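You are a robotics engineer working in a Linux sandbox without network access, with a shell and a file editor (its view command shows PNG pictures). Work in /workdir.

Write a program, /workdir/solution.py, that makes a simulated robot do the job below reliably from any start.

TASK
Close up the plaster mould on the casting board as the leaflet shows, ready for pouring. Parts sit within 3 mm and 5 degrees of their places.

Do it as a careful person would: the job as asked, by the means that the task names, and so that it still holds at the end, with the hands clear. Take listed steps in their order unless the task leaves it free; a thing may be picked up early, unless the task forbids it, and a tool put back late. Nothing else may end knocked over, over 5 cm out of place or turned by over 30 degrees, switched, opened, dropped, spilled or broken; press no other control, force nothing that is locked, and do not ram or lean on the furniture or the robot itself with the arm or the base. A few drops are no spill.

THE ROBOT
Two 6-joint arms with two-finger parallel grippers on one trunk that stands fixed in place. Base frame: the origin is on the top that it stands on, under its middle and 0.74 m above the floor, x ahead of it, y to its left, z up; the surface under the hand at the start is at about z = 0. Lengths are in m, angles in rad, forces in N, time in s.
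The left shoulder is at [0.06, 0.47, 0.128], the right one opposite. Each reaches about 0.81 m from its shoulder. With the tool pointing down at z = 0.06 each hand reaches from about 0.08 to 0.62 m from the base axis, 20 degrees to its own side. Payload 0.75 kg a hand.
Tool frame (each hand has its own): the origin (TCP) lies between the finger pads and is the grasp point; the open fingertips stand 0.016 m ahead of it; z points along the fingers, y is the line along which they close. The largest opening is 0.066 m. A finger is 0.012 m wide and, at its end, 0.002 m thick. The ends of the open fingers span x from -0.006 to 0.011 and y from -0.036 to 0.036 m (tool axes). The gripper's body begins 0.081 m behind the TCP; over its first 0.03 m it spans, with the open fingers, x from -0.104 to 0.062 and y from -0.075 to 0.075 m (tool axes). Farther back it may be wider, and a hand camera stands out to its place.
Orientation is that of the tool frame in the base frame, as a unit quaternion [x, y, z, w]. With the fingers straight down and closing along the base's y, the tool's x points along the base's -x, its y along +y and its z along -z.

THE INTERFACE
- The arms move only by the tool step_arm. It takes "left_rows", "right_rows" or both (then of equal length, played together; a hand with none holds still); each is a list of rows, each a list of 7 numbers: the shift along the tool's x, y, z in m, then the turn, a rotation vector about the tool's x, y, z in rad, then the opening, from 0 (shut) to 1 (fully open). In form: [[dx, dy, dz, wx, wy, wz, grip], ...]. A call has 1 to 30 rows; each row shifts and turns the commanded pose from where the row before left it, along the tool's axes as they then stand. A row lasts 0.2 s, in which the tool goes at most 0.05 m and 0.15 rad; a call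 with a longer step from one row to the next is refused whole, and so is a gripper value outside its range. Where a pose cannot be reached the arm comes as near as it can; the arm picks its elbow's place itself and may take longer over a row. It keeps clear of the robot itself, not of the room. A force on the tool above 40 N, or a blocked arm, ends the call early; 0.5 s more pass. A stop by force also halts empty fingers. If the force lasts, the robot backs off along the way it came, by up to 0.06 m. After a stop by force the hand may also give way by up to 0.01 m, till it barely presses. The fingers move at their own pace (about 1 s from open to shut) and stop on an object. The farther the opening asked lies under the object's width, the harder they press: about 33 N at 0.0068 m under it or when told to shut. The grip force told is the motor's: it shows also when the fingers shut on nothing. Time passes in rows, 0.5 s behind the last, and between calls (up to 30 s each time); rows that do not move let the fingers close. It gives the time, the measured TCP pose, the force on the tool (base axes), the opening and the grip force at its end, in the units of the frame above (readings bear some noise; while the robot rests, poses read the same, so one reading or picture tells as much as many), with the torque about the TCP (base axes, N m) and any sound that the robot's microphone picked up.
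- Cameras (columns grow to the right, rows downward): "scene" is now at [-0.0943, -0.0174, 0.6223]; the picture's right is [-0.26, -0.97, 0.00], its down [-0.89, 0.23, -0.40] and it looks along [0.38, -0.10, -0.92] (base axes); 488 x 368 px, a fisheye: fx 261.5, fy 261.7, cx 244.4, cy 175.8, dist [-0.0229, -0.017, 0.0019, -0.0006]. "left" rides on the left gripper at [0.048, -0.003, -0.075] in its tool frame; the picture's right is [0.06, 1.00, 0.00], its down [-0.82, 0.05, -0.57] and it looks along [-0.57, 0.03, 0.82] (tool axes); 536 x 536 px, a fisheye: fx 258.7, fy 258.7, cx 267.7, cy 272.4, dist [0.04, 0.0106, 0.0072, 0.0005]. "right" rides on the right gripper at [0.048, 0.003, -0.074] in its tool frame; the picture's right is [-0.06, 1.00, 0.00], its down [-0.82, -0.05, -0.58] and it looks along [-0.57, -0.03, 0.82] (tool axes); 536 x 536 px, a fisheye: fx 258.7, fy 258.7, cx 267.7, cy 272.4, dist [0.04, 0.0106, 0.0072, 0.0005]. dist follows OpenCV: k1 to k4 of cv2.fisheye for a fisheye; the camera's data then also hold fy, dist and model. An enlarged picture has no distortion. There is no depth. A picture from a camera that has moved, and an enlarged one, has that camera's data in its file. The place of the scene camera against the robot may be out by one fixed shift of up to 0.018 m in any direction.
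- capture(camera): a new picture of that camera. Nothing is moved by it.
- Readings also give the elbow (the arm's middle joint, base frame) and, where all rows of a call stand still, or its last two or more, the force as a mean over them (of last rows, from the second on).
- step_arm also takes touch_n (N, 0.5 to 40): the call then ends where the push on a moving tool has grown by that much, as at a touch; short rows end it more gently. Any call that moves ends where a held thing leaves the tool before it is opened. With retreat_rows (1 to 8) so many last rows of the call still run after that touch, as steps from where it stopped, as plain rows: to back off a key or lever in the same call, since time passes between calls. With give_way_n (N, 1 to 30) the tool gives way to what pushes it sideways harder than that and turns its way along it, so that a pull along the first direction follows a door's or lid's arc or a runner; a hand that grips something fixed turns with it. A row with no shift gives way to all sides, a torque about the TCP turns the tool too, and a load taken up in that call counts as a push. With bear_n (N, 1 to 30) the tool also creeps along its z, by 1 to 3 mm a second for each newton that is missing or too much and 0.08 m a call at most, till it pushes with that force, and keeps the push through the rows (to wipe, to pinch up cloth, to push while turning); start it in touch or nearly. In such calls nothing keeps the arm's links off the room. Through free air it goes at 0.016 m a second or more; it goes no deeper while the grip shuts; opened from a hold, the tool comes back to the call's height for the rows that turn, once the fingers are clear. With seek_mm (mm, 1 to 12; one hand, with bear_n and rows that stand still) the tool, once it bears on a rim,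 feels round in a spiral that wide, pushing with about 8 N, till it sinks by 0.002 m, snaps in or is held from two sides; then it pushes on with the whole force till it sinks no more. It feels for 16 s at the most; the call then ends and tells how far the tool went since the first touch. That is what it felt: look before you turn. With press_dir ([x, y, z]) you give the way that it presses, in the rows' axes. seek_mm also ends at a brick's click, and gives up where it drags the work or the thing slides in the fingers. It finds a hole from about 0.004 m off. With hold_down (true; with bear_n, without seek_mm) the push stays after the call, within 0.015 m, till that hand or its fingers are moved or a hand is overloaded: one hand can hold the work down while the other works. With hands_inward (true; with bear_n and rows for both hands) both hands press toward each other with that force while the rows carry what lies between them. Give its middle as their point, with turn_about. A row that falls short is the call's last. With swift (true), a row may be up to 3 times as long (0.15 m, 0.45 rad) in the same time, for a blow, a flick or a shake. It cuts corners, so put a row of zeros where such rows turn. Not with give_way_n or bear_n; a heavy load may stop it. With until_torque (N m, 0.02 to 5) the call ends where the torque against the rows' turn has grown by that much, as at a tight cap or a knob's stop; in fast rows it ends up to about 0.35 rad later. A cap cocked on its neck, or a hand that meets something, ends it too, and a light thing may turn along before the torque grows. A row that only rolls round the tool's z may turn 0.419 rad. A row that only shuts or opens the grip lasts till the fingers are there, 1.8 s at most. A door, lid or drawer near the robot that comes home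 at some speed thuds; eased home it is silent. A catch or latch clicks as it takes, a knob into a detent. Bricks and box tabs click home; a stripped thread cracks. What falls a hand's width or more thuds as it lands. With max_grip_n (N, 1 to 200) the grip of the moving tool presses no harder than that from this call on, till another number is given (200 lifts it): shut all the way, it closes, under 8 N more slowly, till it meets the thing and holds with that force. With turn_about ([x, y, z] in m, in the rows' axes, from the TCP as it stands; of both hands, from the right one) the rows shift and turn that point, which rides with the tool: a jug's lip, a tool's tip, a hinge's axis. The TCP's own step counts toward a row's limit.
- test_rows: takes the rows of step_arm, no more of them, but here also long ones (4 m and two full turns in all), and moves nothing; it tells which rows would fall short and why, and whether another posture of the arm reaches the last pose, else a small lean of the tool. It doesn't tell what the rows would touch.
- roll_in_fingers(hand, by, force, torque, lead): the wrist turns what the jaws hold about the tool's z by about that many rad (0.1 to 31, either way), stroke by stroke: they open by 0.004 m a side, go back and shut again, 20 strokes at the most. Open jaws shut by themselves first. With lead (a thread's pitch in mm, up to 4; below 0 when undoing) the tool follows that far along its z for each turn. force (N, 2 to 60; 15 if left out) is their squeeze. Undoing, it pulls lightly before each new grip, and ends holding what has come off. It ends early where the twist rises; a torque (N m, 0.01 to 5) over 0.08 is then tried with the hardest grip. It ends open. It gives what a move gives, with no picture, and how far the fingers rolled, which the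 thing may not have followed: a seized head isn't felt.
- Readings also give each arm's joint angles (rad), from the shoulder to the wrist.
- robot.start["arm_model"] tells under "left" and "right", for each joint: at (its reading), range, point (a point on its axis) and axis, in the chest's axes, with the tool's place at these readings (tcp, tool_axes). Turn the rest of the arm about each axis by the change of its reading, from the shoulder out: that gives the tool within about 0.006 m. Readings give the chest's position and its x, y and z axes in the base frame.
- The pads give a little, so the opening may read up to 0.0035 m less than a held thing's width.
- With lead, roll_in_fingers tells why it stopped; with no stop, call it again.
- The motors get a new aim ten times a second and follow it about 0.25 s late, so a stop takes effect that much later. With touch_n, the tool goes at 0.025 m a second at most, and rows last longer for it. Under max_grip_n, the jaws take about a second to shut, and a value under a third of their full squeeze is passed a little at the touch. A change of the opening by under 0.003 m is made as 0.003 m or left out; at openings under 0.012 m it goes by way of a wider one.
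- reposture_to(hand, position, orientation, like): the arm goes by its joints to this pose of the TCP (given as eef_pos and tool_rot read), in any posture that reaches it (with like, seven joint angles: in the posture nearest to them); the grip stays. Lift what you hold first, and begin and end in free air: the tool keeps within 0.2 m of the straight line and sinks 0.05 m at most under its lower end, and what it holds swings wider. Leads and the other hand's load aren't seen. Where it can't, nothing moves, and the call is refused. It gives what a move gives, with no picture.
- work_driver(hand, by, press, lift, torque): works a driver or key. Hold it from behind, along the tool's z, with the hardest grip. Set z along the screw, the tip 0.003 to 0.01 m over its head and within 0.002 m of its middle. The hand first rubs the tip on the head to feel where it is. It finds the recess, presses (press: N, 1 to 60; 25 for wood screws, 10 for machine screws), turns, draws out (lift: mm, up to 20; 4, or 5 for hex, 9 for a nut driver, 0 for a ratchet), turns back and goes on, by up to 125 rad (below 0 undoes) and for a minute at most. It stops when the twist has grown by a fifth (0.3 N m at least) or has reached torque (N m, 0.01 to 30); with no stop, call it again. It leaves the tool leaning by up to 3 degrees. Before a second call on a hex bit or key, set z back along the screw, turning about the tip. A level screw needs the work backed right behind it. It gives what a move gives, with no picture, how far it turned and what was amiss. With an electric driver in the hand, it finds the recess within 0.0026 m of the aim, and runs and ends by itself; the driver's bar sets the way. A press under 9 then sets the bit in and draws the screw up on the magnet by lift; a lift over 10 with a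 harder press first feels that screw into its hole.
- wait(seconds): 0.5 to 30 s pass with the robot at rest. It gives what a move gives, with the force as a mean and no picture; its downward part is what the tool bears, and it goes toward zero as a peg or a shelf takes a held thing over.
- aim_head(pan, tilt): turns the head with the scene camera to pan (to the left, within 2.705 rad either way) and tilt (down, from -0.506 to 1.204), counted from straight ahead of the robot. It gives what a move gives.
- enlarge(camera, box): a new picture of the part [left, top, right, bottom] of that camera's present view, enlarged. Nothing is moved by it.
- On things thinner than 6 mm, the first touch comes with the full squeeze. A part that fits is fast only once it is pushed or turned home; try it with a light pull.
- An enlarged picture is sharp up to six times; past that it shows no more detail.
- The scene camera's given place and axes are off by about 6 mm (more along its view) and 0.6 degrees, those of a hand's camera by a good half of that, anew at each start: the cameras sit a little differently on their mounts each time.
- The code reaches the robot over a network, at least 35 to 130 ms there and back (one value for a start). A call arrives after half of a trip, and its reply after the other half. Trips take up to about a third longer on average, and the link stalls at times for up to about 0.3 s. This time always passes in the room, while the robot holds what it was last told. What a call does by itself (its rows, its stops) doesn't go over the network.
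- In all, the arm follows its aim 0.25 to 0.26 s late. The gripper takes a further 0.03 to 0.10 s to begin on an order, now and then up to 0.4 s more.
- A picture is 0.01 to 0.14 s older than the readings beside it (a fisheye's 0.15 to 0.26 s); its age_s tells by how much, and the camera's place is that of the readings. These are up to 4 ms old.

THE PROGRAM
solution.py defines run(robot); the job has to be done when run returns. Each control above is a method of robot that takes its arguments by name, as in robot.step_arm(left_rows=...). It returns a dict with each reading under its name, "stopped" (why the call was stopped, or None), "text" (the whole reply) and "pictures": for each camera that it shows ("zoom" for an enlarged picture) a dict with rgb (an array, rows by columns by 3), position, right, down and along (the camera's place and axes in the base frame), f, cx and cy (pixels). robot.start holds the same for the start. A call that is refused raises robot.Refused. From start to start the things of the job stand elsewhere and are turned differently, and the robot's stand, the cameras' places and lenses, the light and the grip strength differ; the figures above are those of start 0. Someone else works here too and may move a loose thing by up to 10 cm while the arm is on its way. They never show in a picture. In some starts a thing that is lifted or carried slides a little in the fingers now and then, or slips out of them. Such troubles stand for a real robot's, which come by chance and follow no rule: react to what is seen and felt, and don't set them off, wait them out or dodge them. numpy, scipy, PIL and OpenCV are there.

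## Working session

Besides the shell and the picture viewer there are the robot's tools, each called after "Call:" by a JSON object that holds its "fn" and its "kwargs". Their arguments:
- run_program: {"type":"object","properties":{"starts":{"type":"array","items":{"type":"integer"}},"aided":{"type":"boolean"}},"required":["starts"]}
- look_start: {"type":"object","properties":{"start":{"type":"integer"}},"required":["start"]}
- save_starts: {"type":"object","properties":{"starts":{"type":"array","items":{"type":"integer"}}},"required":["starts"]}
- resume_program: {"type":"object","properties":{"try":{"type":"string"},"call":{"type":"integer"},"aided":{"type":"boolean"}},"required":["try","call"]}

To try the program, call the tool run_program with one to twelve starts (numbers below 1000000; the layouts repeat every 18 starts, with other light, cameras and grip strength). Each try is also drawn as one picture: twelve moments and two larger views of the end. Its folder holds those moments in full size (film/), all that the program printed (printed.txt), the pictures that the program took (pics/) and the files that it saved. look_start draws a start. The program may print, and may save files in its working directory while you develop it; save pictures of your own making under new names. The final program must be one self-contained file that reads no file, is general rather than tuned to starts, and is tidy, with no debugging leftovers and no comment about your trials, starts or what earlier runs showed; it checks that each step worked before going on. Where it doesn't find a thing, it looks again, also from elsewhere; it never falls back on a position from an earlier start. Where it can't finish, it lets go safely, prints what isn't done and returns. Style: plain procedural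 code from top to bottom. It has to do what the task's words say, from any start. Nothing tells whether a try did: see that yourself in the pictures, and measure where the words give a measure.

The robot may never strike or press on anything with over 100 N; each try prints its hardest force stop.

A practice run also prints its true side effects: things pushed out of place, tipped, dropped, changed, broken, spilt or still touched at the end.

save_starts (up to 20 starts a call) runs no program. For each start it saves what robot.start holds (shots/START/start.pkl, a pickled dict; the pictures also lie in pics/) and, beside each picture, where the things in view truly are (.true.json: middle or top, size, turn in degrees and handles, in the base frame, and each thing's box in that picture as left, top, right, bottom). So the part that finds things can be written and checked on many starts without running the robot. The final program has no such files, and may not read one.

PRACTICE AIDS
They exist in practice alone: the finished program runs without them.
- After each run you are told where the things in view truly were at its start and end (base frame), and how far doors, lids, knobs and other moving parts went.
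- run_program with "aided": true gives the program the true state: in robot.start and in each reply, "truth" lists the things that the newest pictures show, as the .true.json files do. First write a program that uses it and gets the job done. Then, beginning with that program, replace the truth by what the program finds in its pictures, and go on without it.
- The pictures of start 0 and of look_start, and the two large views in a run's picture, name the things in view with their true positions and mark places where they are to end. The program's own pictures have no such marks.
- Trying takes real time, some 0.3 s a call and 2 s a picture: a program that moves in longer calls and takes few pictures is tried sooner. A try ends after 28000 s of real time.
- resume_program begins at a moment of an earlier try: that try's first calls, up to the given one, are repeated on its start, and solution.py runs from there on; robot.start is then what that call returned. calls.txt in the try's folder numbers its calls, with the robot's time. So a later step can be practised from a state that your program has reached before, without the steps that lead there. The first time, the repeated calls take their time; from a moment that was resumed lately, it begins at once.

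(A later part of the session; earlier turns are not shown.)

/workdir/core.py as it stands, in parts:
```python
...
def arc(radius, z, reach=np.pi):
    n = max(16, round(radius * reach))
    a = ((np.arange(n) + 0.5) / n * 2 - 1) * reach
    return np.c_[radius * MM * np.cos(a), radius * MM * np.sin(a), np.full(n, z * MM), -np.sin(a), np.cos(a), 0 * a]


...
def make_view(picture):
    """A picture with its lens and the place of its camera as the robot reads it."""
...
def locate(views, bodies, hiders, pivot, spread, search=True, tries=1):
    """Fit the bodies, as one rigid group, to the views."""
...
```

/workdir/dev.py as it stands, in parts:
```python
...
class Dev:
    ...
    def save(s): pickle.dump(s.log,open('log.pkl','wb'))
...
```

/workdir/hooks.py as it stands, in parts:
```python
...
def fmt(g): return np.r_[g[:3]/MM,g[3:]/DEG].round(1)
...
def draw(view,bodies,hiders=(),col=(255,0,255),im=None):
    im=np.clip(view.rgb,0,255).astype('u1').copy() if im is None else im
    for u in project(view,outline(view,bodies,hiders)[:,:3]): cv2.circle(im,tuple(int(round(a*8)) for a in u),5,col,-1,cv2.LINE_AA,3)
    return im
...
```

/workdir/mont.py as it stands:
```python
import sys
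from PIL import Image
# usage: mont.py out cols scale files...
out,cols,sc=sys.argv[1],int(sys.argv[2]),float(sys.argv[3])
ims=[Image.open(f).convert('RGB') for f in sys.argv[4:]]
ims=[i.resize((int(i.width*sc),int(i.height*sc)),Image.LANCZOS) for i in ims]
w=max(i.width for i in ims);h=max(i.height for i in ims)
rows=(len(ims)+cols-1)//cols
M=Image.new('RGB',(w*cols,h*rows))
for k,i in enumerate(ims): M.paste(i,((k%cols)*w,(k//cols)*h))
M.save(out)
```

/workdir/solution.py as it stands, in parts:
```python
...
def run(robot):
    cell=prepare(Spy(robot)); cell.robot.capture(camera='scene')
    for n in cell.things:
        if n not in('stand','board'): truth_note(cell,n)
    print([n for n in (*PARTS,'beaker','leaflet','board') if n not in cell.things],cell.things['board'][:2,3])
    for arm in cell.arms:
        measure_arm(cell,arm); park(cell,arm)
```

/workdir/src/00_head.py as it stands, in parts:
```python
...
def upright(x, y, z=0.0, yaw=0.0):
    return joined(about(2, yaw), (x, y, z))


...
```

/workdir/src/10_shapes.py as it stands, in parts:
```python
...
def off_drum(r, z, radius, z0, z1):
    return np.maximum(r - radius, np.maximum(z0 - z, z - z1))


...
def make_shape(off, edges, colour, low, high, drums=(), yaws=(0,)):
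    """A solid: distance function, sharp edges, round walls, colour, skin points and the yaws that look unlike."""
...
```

```bash
cd /workdir && cat runs/012_start0/log.txt; cat runs/012_start22/log.txt | grep -v travel; python3 mont.py tmp/a.png 6 0.5 runs/012_start0/ov/*.jpg
```

```text
[1 2s 0] travel right 2 -84.0 [100. 100.]
[3 4s 1] travel left 2 -84.0 [100. 100.]
[8 8s 3] recognise board [0.1428 0.0057] 0.99 0.84
[9 8s 4] recognise leaflet [0.3407 0.0967] 0.93 0.92
[11 8s 5] recognise frame [ 0.081  -0.2064] 0.91 0.9
[12 8s 6] recognise sieve [0.2218 0.4106] 1.0 0.89
[13 8s 6] recognise beaker [ 0.1269 -0.023 ] 0.16 0.36
[13 8s 6] recognise collar [ 0.115  -0.0135] 0.17 0.42
[13 8s 7] recognise left half [ 0.1195 -0.0266] 0.21 0.43
[13 8s 7] recognise foot [ 0.098  -0.0265] 0.19 0.46
[14 8s 7] recognise beaker [ 0.1842 -0.3539] 0.24 0.63
[14 8s 7] recognise collar [ 0.1767 -0.3536] 0.22 0.99
[14 8s 8] recognise left half [ 0.1926 -0.3559] 1.0 0.97
[14 8s 8] recognise foot [ 0.1705 -0.3533] 0.29 0.97
[15 8s 8] recognise beaker [0.1144 0.2478] 0.25 0.79
[15 8s 9] recognise collar [0.0964 0.2705] 0.27 0.99
[15 8s 9] recognise right half [0.1168 0.2798] 0.94 1.0
[15 8s 9] recognise foot [0.0974 0.2821] 0.26 1.0
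[16 8s 10] recognise beaker [0.5257 0.5008] 0.53 0.67
[16 8s 10] recognise collar [0.5311 0.5087] 0.17 0.91
[16 8s 10] recognise foot [0.5254 0.5058] 0.23 0.91
[17 8s 10] recognise beaker [0.5093 0.3361] 0.31 0.92
[17 8s 11] recognise collar [0.4675 0.3387] 0.33 0.99
[17 8s 11] recognise foot [0.4826 0.3543] 0.32 1.0
[18 8s 11] recognise beaker [0.1316 0.1353] 0.2 0.29
[18 8s 11] recognise collar [0.1585 0.1692] 0.24 0.68
[18 8s 11] recognise foot [0.1567 0.1692] 0.92 0.99
[19 8s 12] recognise beaker [0.0023 0.1696] 0.18 0.3
[19 8s 12] recognise collar [0.0144 0.1735] 0.98 0.87
[20 8s 13] recognise beaker [ 0.5231 -0.6168] 0.08 0.85
[21 8s 13] truth leaflet [0.3321 0.0932 0.    ] 3 tilt 0 err [8.6 3.5 0.  0.  0.  0.4]
[21 8s 13] truth frame [ 0.078 -0.211  0.   ] 10 tilt 0 err [ 3.   4.6  0.  -0.  -0.   0.2]
[21 8s 13] truth sieve [0.219 0.402 0.   ] -70 tilt 0 err [ 2.8  8.6  0.   0.  -0.  70. ]
[21 8s 13] truth left half [ 0.1884 -0.3595  0.    ] 102 tilt 0 err [ 4.2  3.6 -0.  -0.  -0.   0. ]
[21 8s 13] truth right half [0.1147 0.2725 0.    ] -103 tilt 0 err [ 2.1  7.3 -0.   0.  -0.   0. ]
[21 8s 13] truth foot [0.154 0.163 0.   ] 132 tilt 0 err [   2.7    6.2    0.     0.     0.  -132. ]
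[21 8s 13] truth collar [0.013 0.167 0.   ] -171 tilt 0 err [  1.4   6.5   0.   -0.   -0.  171. ]
[29 19s 16] fingertips 0.42 [ 0.4 -0.5 -0.7  0.   0.  -0.1]
[29 19s 16] travel left 2 -55.9 [100.   90.9]
[32 26s 19] sight 1 ['board'] 0.89 622 [-10.6  -6.1 -13.3  -1.1  -2.9  -3. ] col 0.68
[32 26s 19] travel left 2 -58.2 [ 97.6 100. ]
[35 31s 21] sight 2 ['board'] 0.88 814 [-3.9 -4.  -2.8 -0.3  0.  -0.3] col 0.69
[35 31s 21] travel left 2 -13.0 [100.   52.2]
[38 38s 24] sight 3 ['board'] 0.93 713 [ 1.4 -2.4 -0.2 -1.1 -0.7  0.2] col 0.77
[38 38s 24] travel left 2 -12.7 [48.4 93.4]
[41 43s 26] sight 4 ['board'] 0.84 477 [-0.4 -0.5 -0.8  0.2  0.7 -0.1] col 0.64
[41 43s 26] travel left 2 -60.1 [ 93.6 100. ]
[44 50s 28] sight 5 ['board'] 0.83 777 [-0.7 -1.4  1.8  0.2 -0.  -0. ] col 0.69
[44 50s 28] travel left 2 -65.0 [100. 100.]
[47 55s 31] sight 6 ['board'] 0.8 493 [ 3.3  0.  -1.9 -0.2  0.7 -0.5] col 0.73
[47 55s 31] travel left 2 -65.0 [100. 100.]
[50 60s 33] sight 7 ['board'] 0.85 440 [ 1.7  1.6 -0.7 -0.1  0.5  0.1] col 0.78
[50 60s 33] travel left 2 -39.1 [100.   74.1]
[53 65s 36] sight 8 ['board'] 0.92 720 [-0.8  0.4 -1.2  0.1  0.   0.1] col 0.56
[53 65s 36] travel left 2 -27.7 [72.5 62.7]
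[56 71s 38] sight 9 ['board'] 0.71 484 [-0.1  0.5 -1.   0.   0.  -0. ] col 0.73
[56 71s 38] errors left [ 6.8 10.   1.1  0.1 -0.6  0.4] [ 0.98  0.18  0.34 -3.73  1.2  -2.01] [ 4.2 -2.  -7.5 -0.  -0.   0. ] 0.57
[56 71s 38] travel left 2 -41.4 [ 58.1 100. ]
[66 86s 43] fingertips 0.98 [-0.4 -1.5  3.8 -0.2  0.   0.3]
[66 86s 44] travel right 2 -51.6 [100.   86.6]
[69 93s 46] sight 10 ['board'] 0.8 578 [  5.2 -11.    7.6   1.2   2.    3.5] col 0.7
[69 93s 46] travel right 2 -9.4 [91.2 99.6]
[73 104s 49] sight 11 ['board'] 1.0 657 [-2.5 -1.  -0.8  0.2 -0.4 -0.4] col 0.68
[73 104s 49] travel right 2 -60.6 [ 95.6 100. ]
[76 109s 52] sight 12 ['board'] 0.95 671 [ 2.2  0.7 -0.1  0.2  0.2 -0.1] col 0.85
[76 109s 52] travel right 2 -65.0 [100. 100.]
[79 115s 54] sight 13 ['board'] 0.89 834 [ 0.5  0.1  0.6  0.   0.  -0.2] col 0.76
[79 115s 54] travel right 2 -10.8 [100.   45.8]
[82 120s 56] sight 14 ['board'] 0.87 449 [ 0.6  0.8  1.2  0.2  0.1 -0.1] col 0.81
[82 120s 56] travel right 2 -13.4 [48.1 86.3]
[85 127s 58] sight 15 ['board'] 0.95 809 [ 0.9 -0.1 -1.1  0.1  0.2  0. ] col 0.81
[85 127s 58] travel right 2 -10.4 [81.  45.4]
[88 132s 60] sight 16 ['board'] 0.96 481 [ 1.6 -0.2 -1.9  0.2  0.4  0.1] col 0.84
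[88 132s 60] travel right 2 -11.1 [ 48.9 100. ]
[91 139s 62] sight 17 ['board'] 0.92 752 [ 1.5 -0.7  0.2  0.1  0.2 -0.1] col 0.76
[91 139s 62] travel right 2 -46.3 [98.8 81.3]
[94 144s 64] sight 18 ['board'] 0.96 931 [-0.6 -1.5 -0.1  0.1 -0.  -0.1] col 0.7
[94 144s 64] errors right [-1.2  6.6  2.7 -0.2 -0.3  0.1] [ 0.17  0.28  0.23 -1.15 -1.48  3.17] [ 0.2 -1.4  3.9 -0.2 -0.2  0.3] 0.53
[94 144s 64] travel right 2 -69.0 [ 81.4 100. ]
[8 12s 4] recognise board [ 0.1327 -0.0083] 0.98 0.83
[9 12s 4] recognise leaflet [ 0.3413 -0.0149] 0.92 0.96
[11 12s 6] recognise frame [ 0.0634 -0.3051] 0.99 0.96
[12 12s 6] recognise sieve [ 0.2493 -0.0033] 0.98 0.83
[13 12s 7] recognise beaker [0.104  0.0249] 0.23 0.46
[13 12s 7] recognise collar [ 0.166  -0.0085] 0.26 0.47
[13 12s 7] recognise left half [ 0.1176 -0.0262] 0.28 0.49
[13 12s 7] recognise foot [ 0.0919 -0.0189] 0.21 0.52
[14 12s 8] recognise beaker [0.512  0.4891] 0.49 0.75
[14 12s 8] recognise collar [0.5134 0.4901] 0.32 0.99
[14 12s 8] recognise left half [0.5376 0.5182] 0.33 0.94
[14 12s 8] recognise foot [0.5093 0.4886] 0.32 0.99
[15 12s 9] recognise beaker [-0.1125 -0.2196] 0.27 0.96
[15 12s 9] recognise collar [-0.1056 -0.2076] 0.18 0.96
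[15 12s 9] recognise left half [-0.1312 -0.2338] 0.16 0.97
[15 12s 10] recognise foot [-0.0999 -0.2435] 0.17 0.95
[16 12s 10] recognise beaker [ 0.232  -0.1849] 0.34 0.64
[16 12s 10] recognise collar [ 0.2646 -0.2199] 0.21 0.94
[16 12s 11] recognise left half [ 0.2234 -0.2045] 0.96 0.98
[16 12s 11] recognise foot [ 0.2643 -0.2244] 0.34 0.98
[17 12s 11] recognise beaker [0.2271 0.2415] 0.25 0.7
[17 12s 12] recognise collar [0.2622 0.2561] 0.25 0.98
[17 12s 12] recognise right half [0.2361 0.2215] 0.95 1.0
[17 12s 12] recognise foot [0.2777 0.2566] 0.43 0.94
[18 12s 13] recognise beaker [0.0827 0.1942] 0.21 0.28
[18 12s 13] recognise collar [0.095  0.2223] 0.94 0.97
[18 12s 13] recognise foot [0.0917 0.2256] 0.35 0.59
[19 12s 13] recognise beaker [0.3083 0.0676] 0.16 0.52
[19 12s 14] recognise foot [0.2744 0.0807] 0.94 0.96
[20 12s 14] recognise beaker [-0.1184  0.5863] 0.14 1.0
[21 12s 15] truth frame [ 0.068 -0.295  0.   ] 146 tilt 0 err [ -4.6 -10.1   0.   -0.   -0.    0.1]
[21 12s 15] truth sieve [0.256 0.004 0.   ] 96 tilt 0 err [ -6.7  -7.3   0.    0.   -0.  -96. ]
[21 12s 15] truth left half [ 0.2282 -0.1966  0.    ] 7 tilt 0 err [-4.7 -7.9 -0.   0.  -0.   0.7]
[21 12s 15] truth right half [0.2441 0.2276 0.    ] 104 tilt 0 err [-8.  -6.1 -0.   0.  -0.   0.3]
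[21 12s 15] truth collar [0.104 0.23  0.   ] 78 tilt 0 err [ -9.   -7.7   0.    0.   -0.  -78. ]
[21 12s 15] truth foot [0.282 0.087 0.   ] -97 tilt 0 err [-7.6 -6.3  0.  -0.  -0.  97. ]
[29 24s 18] fingertips 0.96 [-0.8 -0.7  0.7  0.  -0.1 -0.2]
[32 31s 20] sight 1 ['board'] 0.78 601 [10.2 10.9  8.7 -3.2  4.6  0.9] col 0.64
[35 36s 22] sight 2 ['board'] 0.91 837 [ 1.4  0.3 -0.7 -0.2  0.2 -0.1] col 0.59
[38 42s 25] sight 3 ['board'] 0.87 473 [ 2.1 -0.1 -1.3  0.1  0.7 -0. ] col 0.42
[41 48s 27] sight 4 ['board'] 0.89 490 [ 1.9  0.6  2.   0.   0.3 -0.1] col 0.62
[44 52s 29] sight 5 ['board'] 0.91 783 [-0.9 -0.7  1.1  0.2  0.  -0.1] col 0.54
[47 57s 31] sight 6 ['board'] 0.93 774 [-1.4  1.   0.8 -0.2 -0.3 -0. ] col 0.49
[50 64s 34] sight 7 ['board'] 0.79 472 [ 1.6  1.1 -2.1 -0.4  0.5 -0.1] col 0.61
[53 69s 36] sight 8 ['board'] 0.94 534 [-0.3  0.9  0.2  0.   0.   0. ] col 0.39
[56 75s 38] sight 9 ['board'] 0.76 536 [-1.2  0.5 -1.  -0.  -0.   0.1] col 0.56
[56 75s 38] errors left [ -8.9 -12.4   1.2   0.2  -0.1  -0.3] [-0.63  0.17  0.08  4.85  0.62 -0.84] [-0.3 -0.6  0.7 -0.1 -0.3 -0.2] 0.48
[66 89s 43] fingertips 0.97 [-3.9 -1.1 -4.1  0.  -0.3  0.1]
[69 96s 46] sight 10 ['board'] 0.85 620 [ 6.9  6.2  0.2 -1.4  2.3 -3.6] col 0.66
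[73 107s 49] sight 11 ['board'] 0.93 464 [ 0.1  0.8 -1.3  0.   0.6 -0.4] col 0.7
[76 114s 52] sight 12 ['board'] 0.78 535 [-3.7  0.3 -1.7  0.1  0.3 -0.5] col 0.81
[79 120s 54] sight 13 ['board'] 0.91 855 [-0.9  0.8 -1.1 -0.1 -0.2  0.1] col 0.8
[82 124s 56] sight 14 ['board'] 0.91 900 [ 0.7  0.5 -0.7  0.2  0.5  0.1] col 0.79
[85 128s 57] sight 15 ['board'] 0.87 762 [ 1.8 -0.   0.2  0.4  0.1  0. ] col 0.86
[88 135s 60] sight 16 ['board'] 0.82 445 [ 2.2 -0.1 -2.1  0.2  0.6  0.1] col 0.78
[91 141s 61] sight 17 ['board'] 0.9 709 [ 0.8 -0.5  0.3  0.1  0.1 -0. ] col 0.72
[94 145s 63] sight 18 ['board'] 0.82 822 [ 0.4  0.6 -0.6 -0.2  0.1  0.1] col 0.75
[94 145s 63] errors right [-7.2 -8.5  2.4 -0.2 -0.2  0.3] [ 0.62  0.16  0.02 -1.47 -1.23 -3.36] [-3.9 -1.  -4.6 -0.1  0.   0.1] 0.68
```

View /workdir/tmp/a.png

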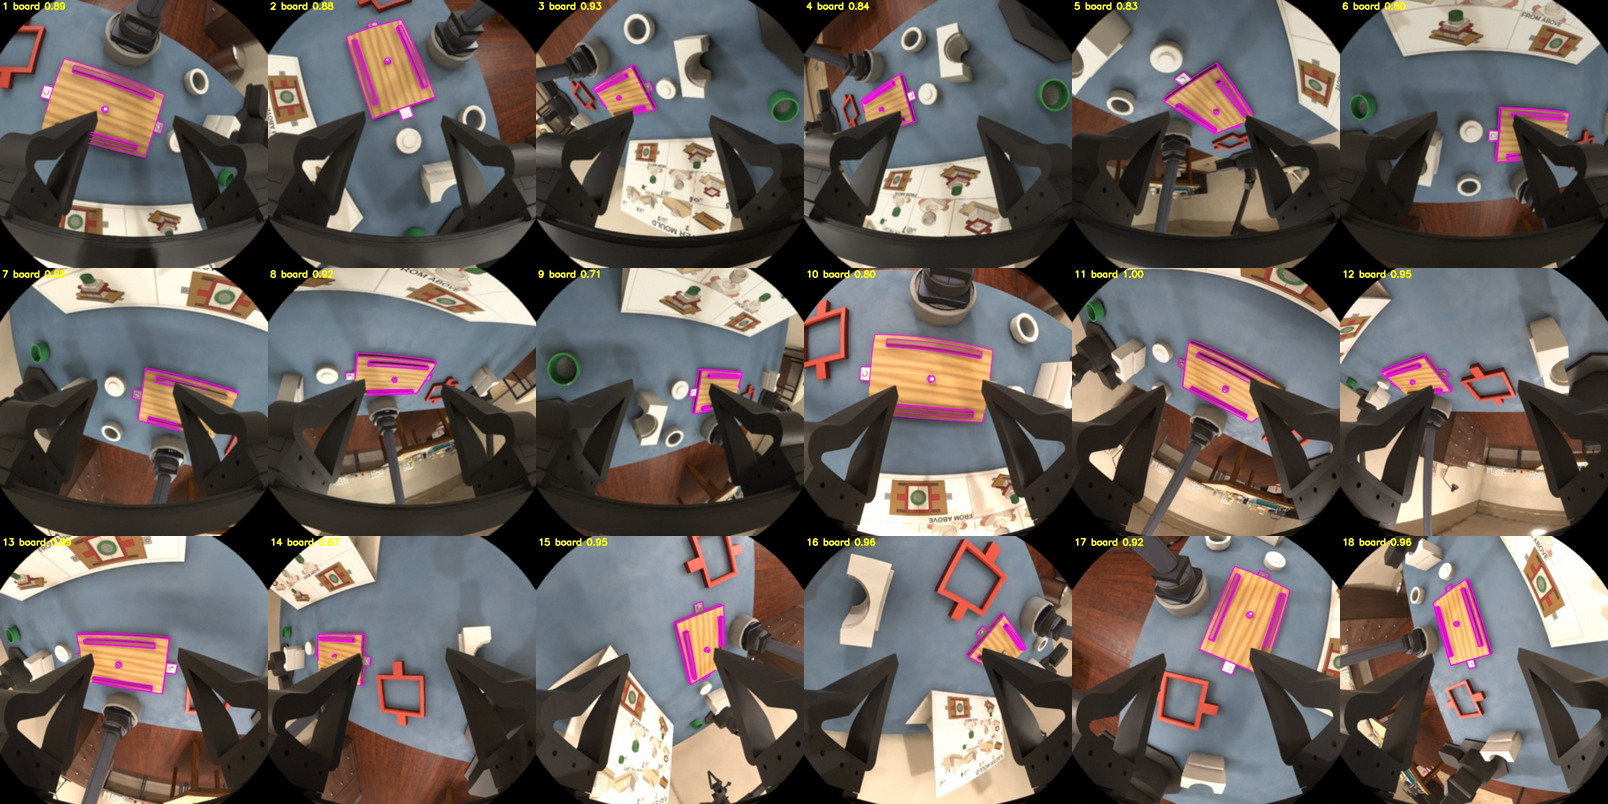

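```bash
cd /workdir && ls runs/012_start0/pics | head -60 | tr '\n' ' '; python3 mont.py tmp/a.png 3 0.9 runs/012_start0/pics/*zoom*.png 2>&1; python3 - <<'E'
import glob,subprocess
f=sorted(glob.glob('/workdir/runs/012_start0/pics/*zoom*.png')); print(f)
subprocess.run(['python3','/workdir/mont.py','/workdir/tmp/a.png','3','0.9',f[0],f[6],f[7],f[11],f[12],f[13]])
E
```

```text
000_left.json 000_left.png 000_right.json 000_right.png 000_scene.json 000_scene.png 008_scene.json 008_scene.png 009_zoom.json 009_zoom.png 010_scene.json 010_scene.png 011_scene.json 011_scene.png 012_zoom.json 012_zoom.png 013_zoom.json 013_zoom.png 014_zoom.json 014_zoom.png 015_zoom.json 015_zoom.png 016_zoom.json 016_zoom.png 017_zoom.json 017_zoom.png 018_zoom.json 018_zoom.png 019_zoom.json 019_zoom.png 020_zoom.json 020_zoom.png 021_zoom.json 021_zoom.png 022_scene.json 022_scene.png 025_left.json 025_left.png 026_zoom.json 026_zoom.png 030_left.json 030_left.png 031_zoom.json 031_zoom.png 035_left.json 035_left.png 039_left.json 039_left.png 043_left.json 043_left.png 047_left.json 047_left.png 051_left.json 051_left.png 055_left.json 055_left.png 059_left.json 059_left.png 063_left.json 063_left.png ['/workdir/runs/012_start0/pics/009_zoom.png', '/workdir/runs/012_start0/pics/012_zoom.png', '/workdir/runs/012_start0/pics/013_zoom.png', '/workdir/runs/012_start0/pics/014_zoom.png', '/workdir/runs/012_start0/pics/015_zoom.png', '/workdir/runs/012_start0/pics/016_zoom.png', '/workdir/runs/012_start0/pics/017_zoom.png', '/workdir/runs/012_start0/pics/018_zoom.png', '/workdir/runs/012_start0/pics/019_zoom.png', '/workdir/runs/012_start0/pics/020_zoom.png', '/workdir/runs/012_start0/pics/021_zoom.png', '/workdir/runs/012_start0/pics/026_zoom.png', '/workdir/runs/012_start0/pics/031_zoom.png',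 '/workdir/runs/012_start0/pics/074_zoom.png', '/workdir/runs/012_start0/pics/079_zoom.png']
```

View /workdir/tmp/a.png

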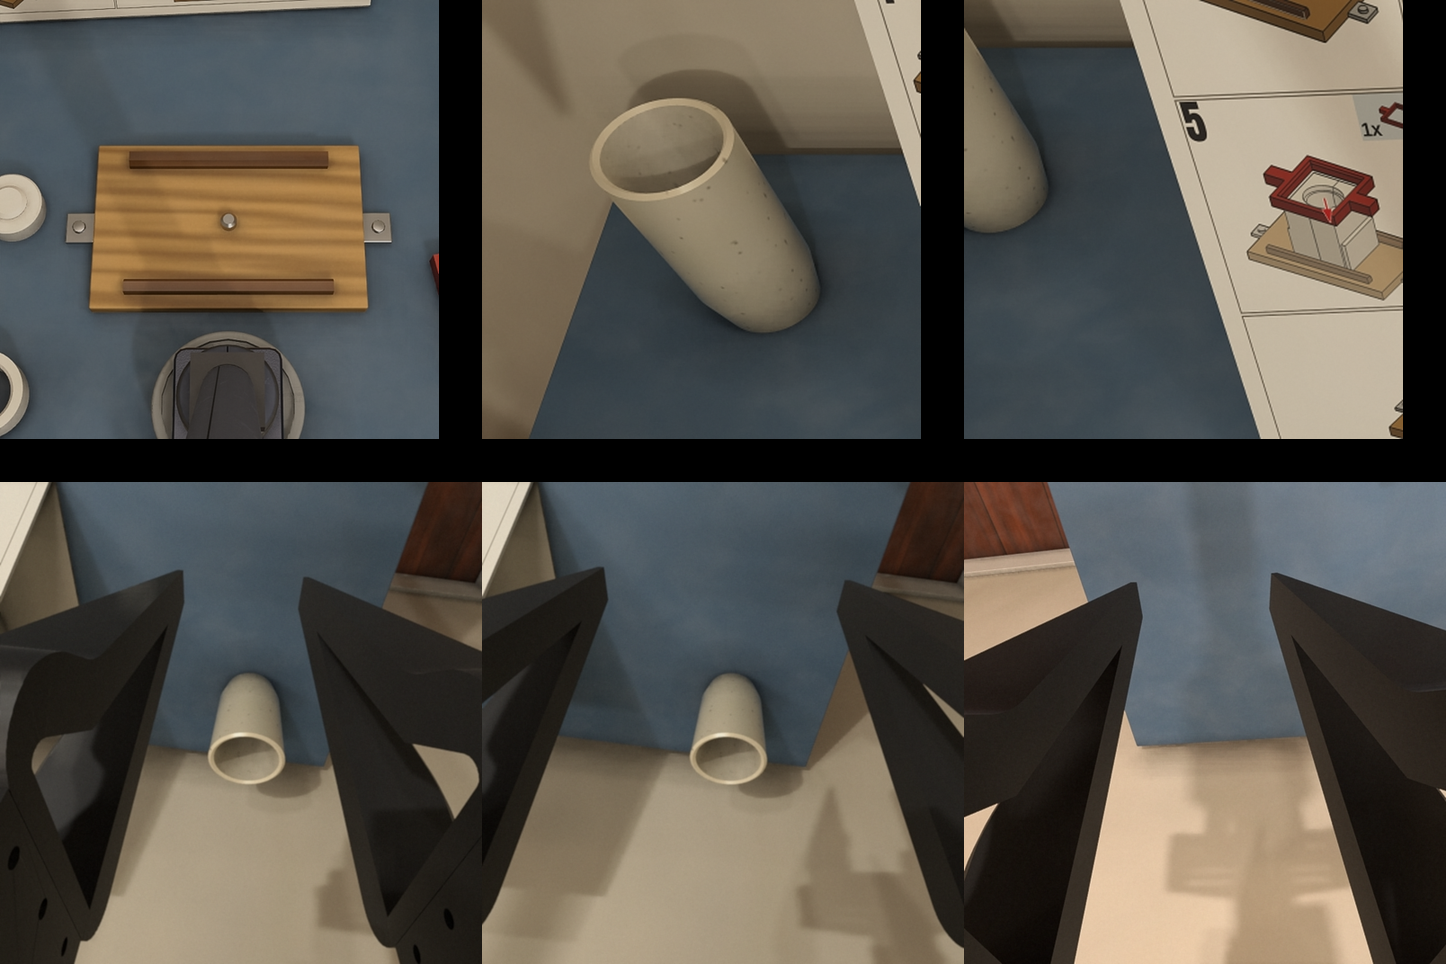

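```bash
cd /workdir && cat > t1.py <<'E'
from hooks import *
import json
def load(f):
    p=json.load(open(f+'.json')); p['rgb']=np.array(Image.open(f+'.png').convert('RGB')); return make_view(p)
v=load('runs/012_start0/pics/017_zoom')
for rs in ((35,31,33,30,90),(35,31,34,30,90),(35,31,33.5,20,90),(35,31,32.5,20,60),(35,31.5,34.5,60,95),(35,30.5,34.5,60,95)):
    sh=make_shape(lambda x,y,z: off_drum(np.hypot(x,y),z,rs[2],0,95),[arc(rs[0],95),arc(rs[1],95)],'white',(-35,-35,0),(35,35,95),[rs[2:]])
    T=upright(.523,.498); f=locate([v],[(sh,T)],[],T[:3,3],[.01,.01,.01,.005,.005,1e-5]); print(rs,f.share,fmt(f.step))
Image.fromarray(draw(v,[(sh,f.motion@T)])).save('tmp/a.png')
E
python3 t1.py; rm -f log.txt
```

```text
(35, 31, 33, 30, 90) 0.6509803921568628 [-0.7  0.1  6.7 -0.  -0.   0. ]
(35, 31, 34, 30, 90) 0.6588235294117647 [ 0.   0.7  6.  -0.   0.   0. ]
(35, 31, 33.5, 20, 90) 0.6273764258555133 [-0.4  0.4  6.4 -0.  -0.   0. ]
(35, 31, 32.5, 20, 60) 0.6610878661087866 [-0.8  0.   6.8 -0.  -0.   0. ]
(35, 31.5, 34.5, 60, 95) 0.5991561181434599 [-0.6  0.1  6.7 -0.  -0.1  0. ]
(35, 30.5, 34.5, 60, 95) 0.9743589743589743 [ 0.8  1.2  5.4 -0.   0.   0. ]
```

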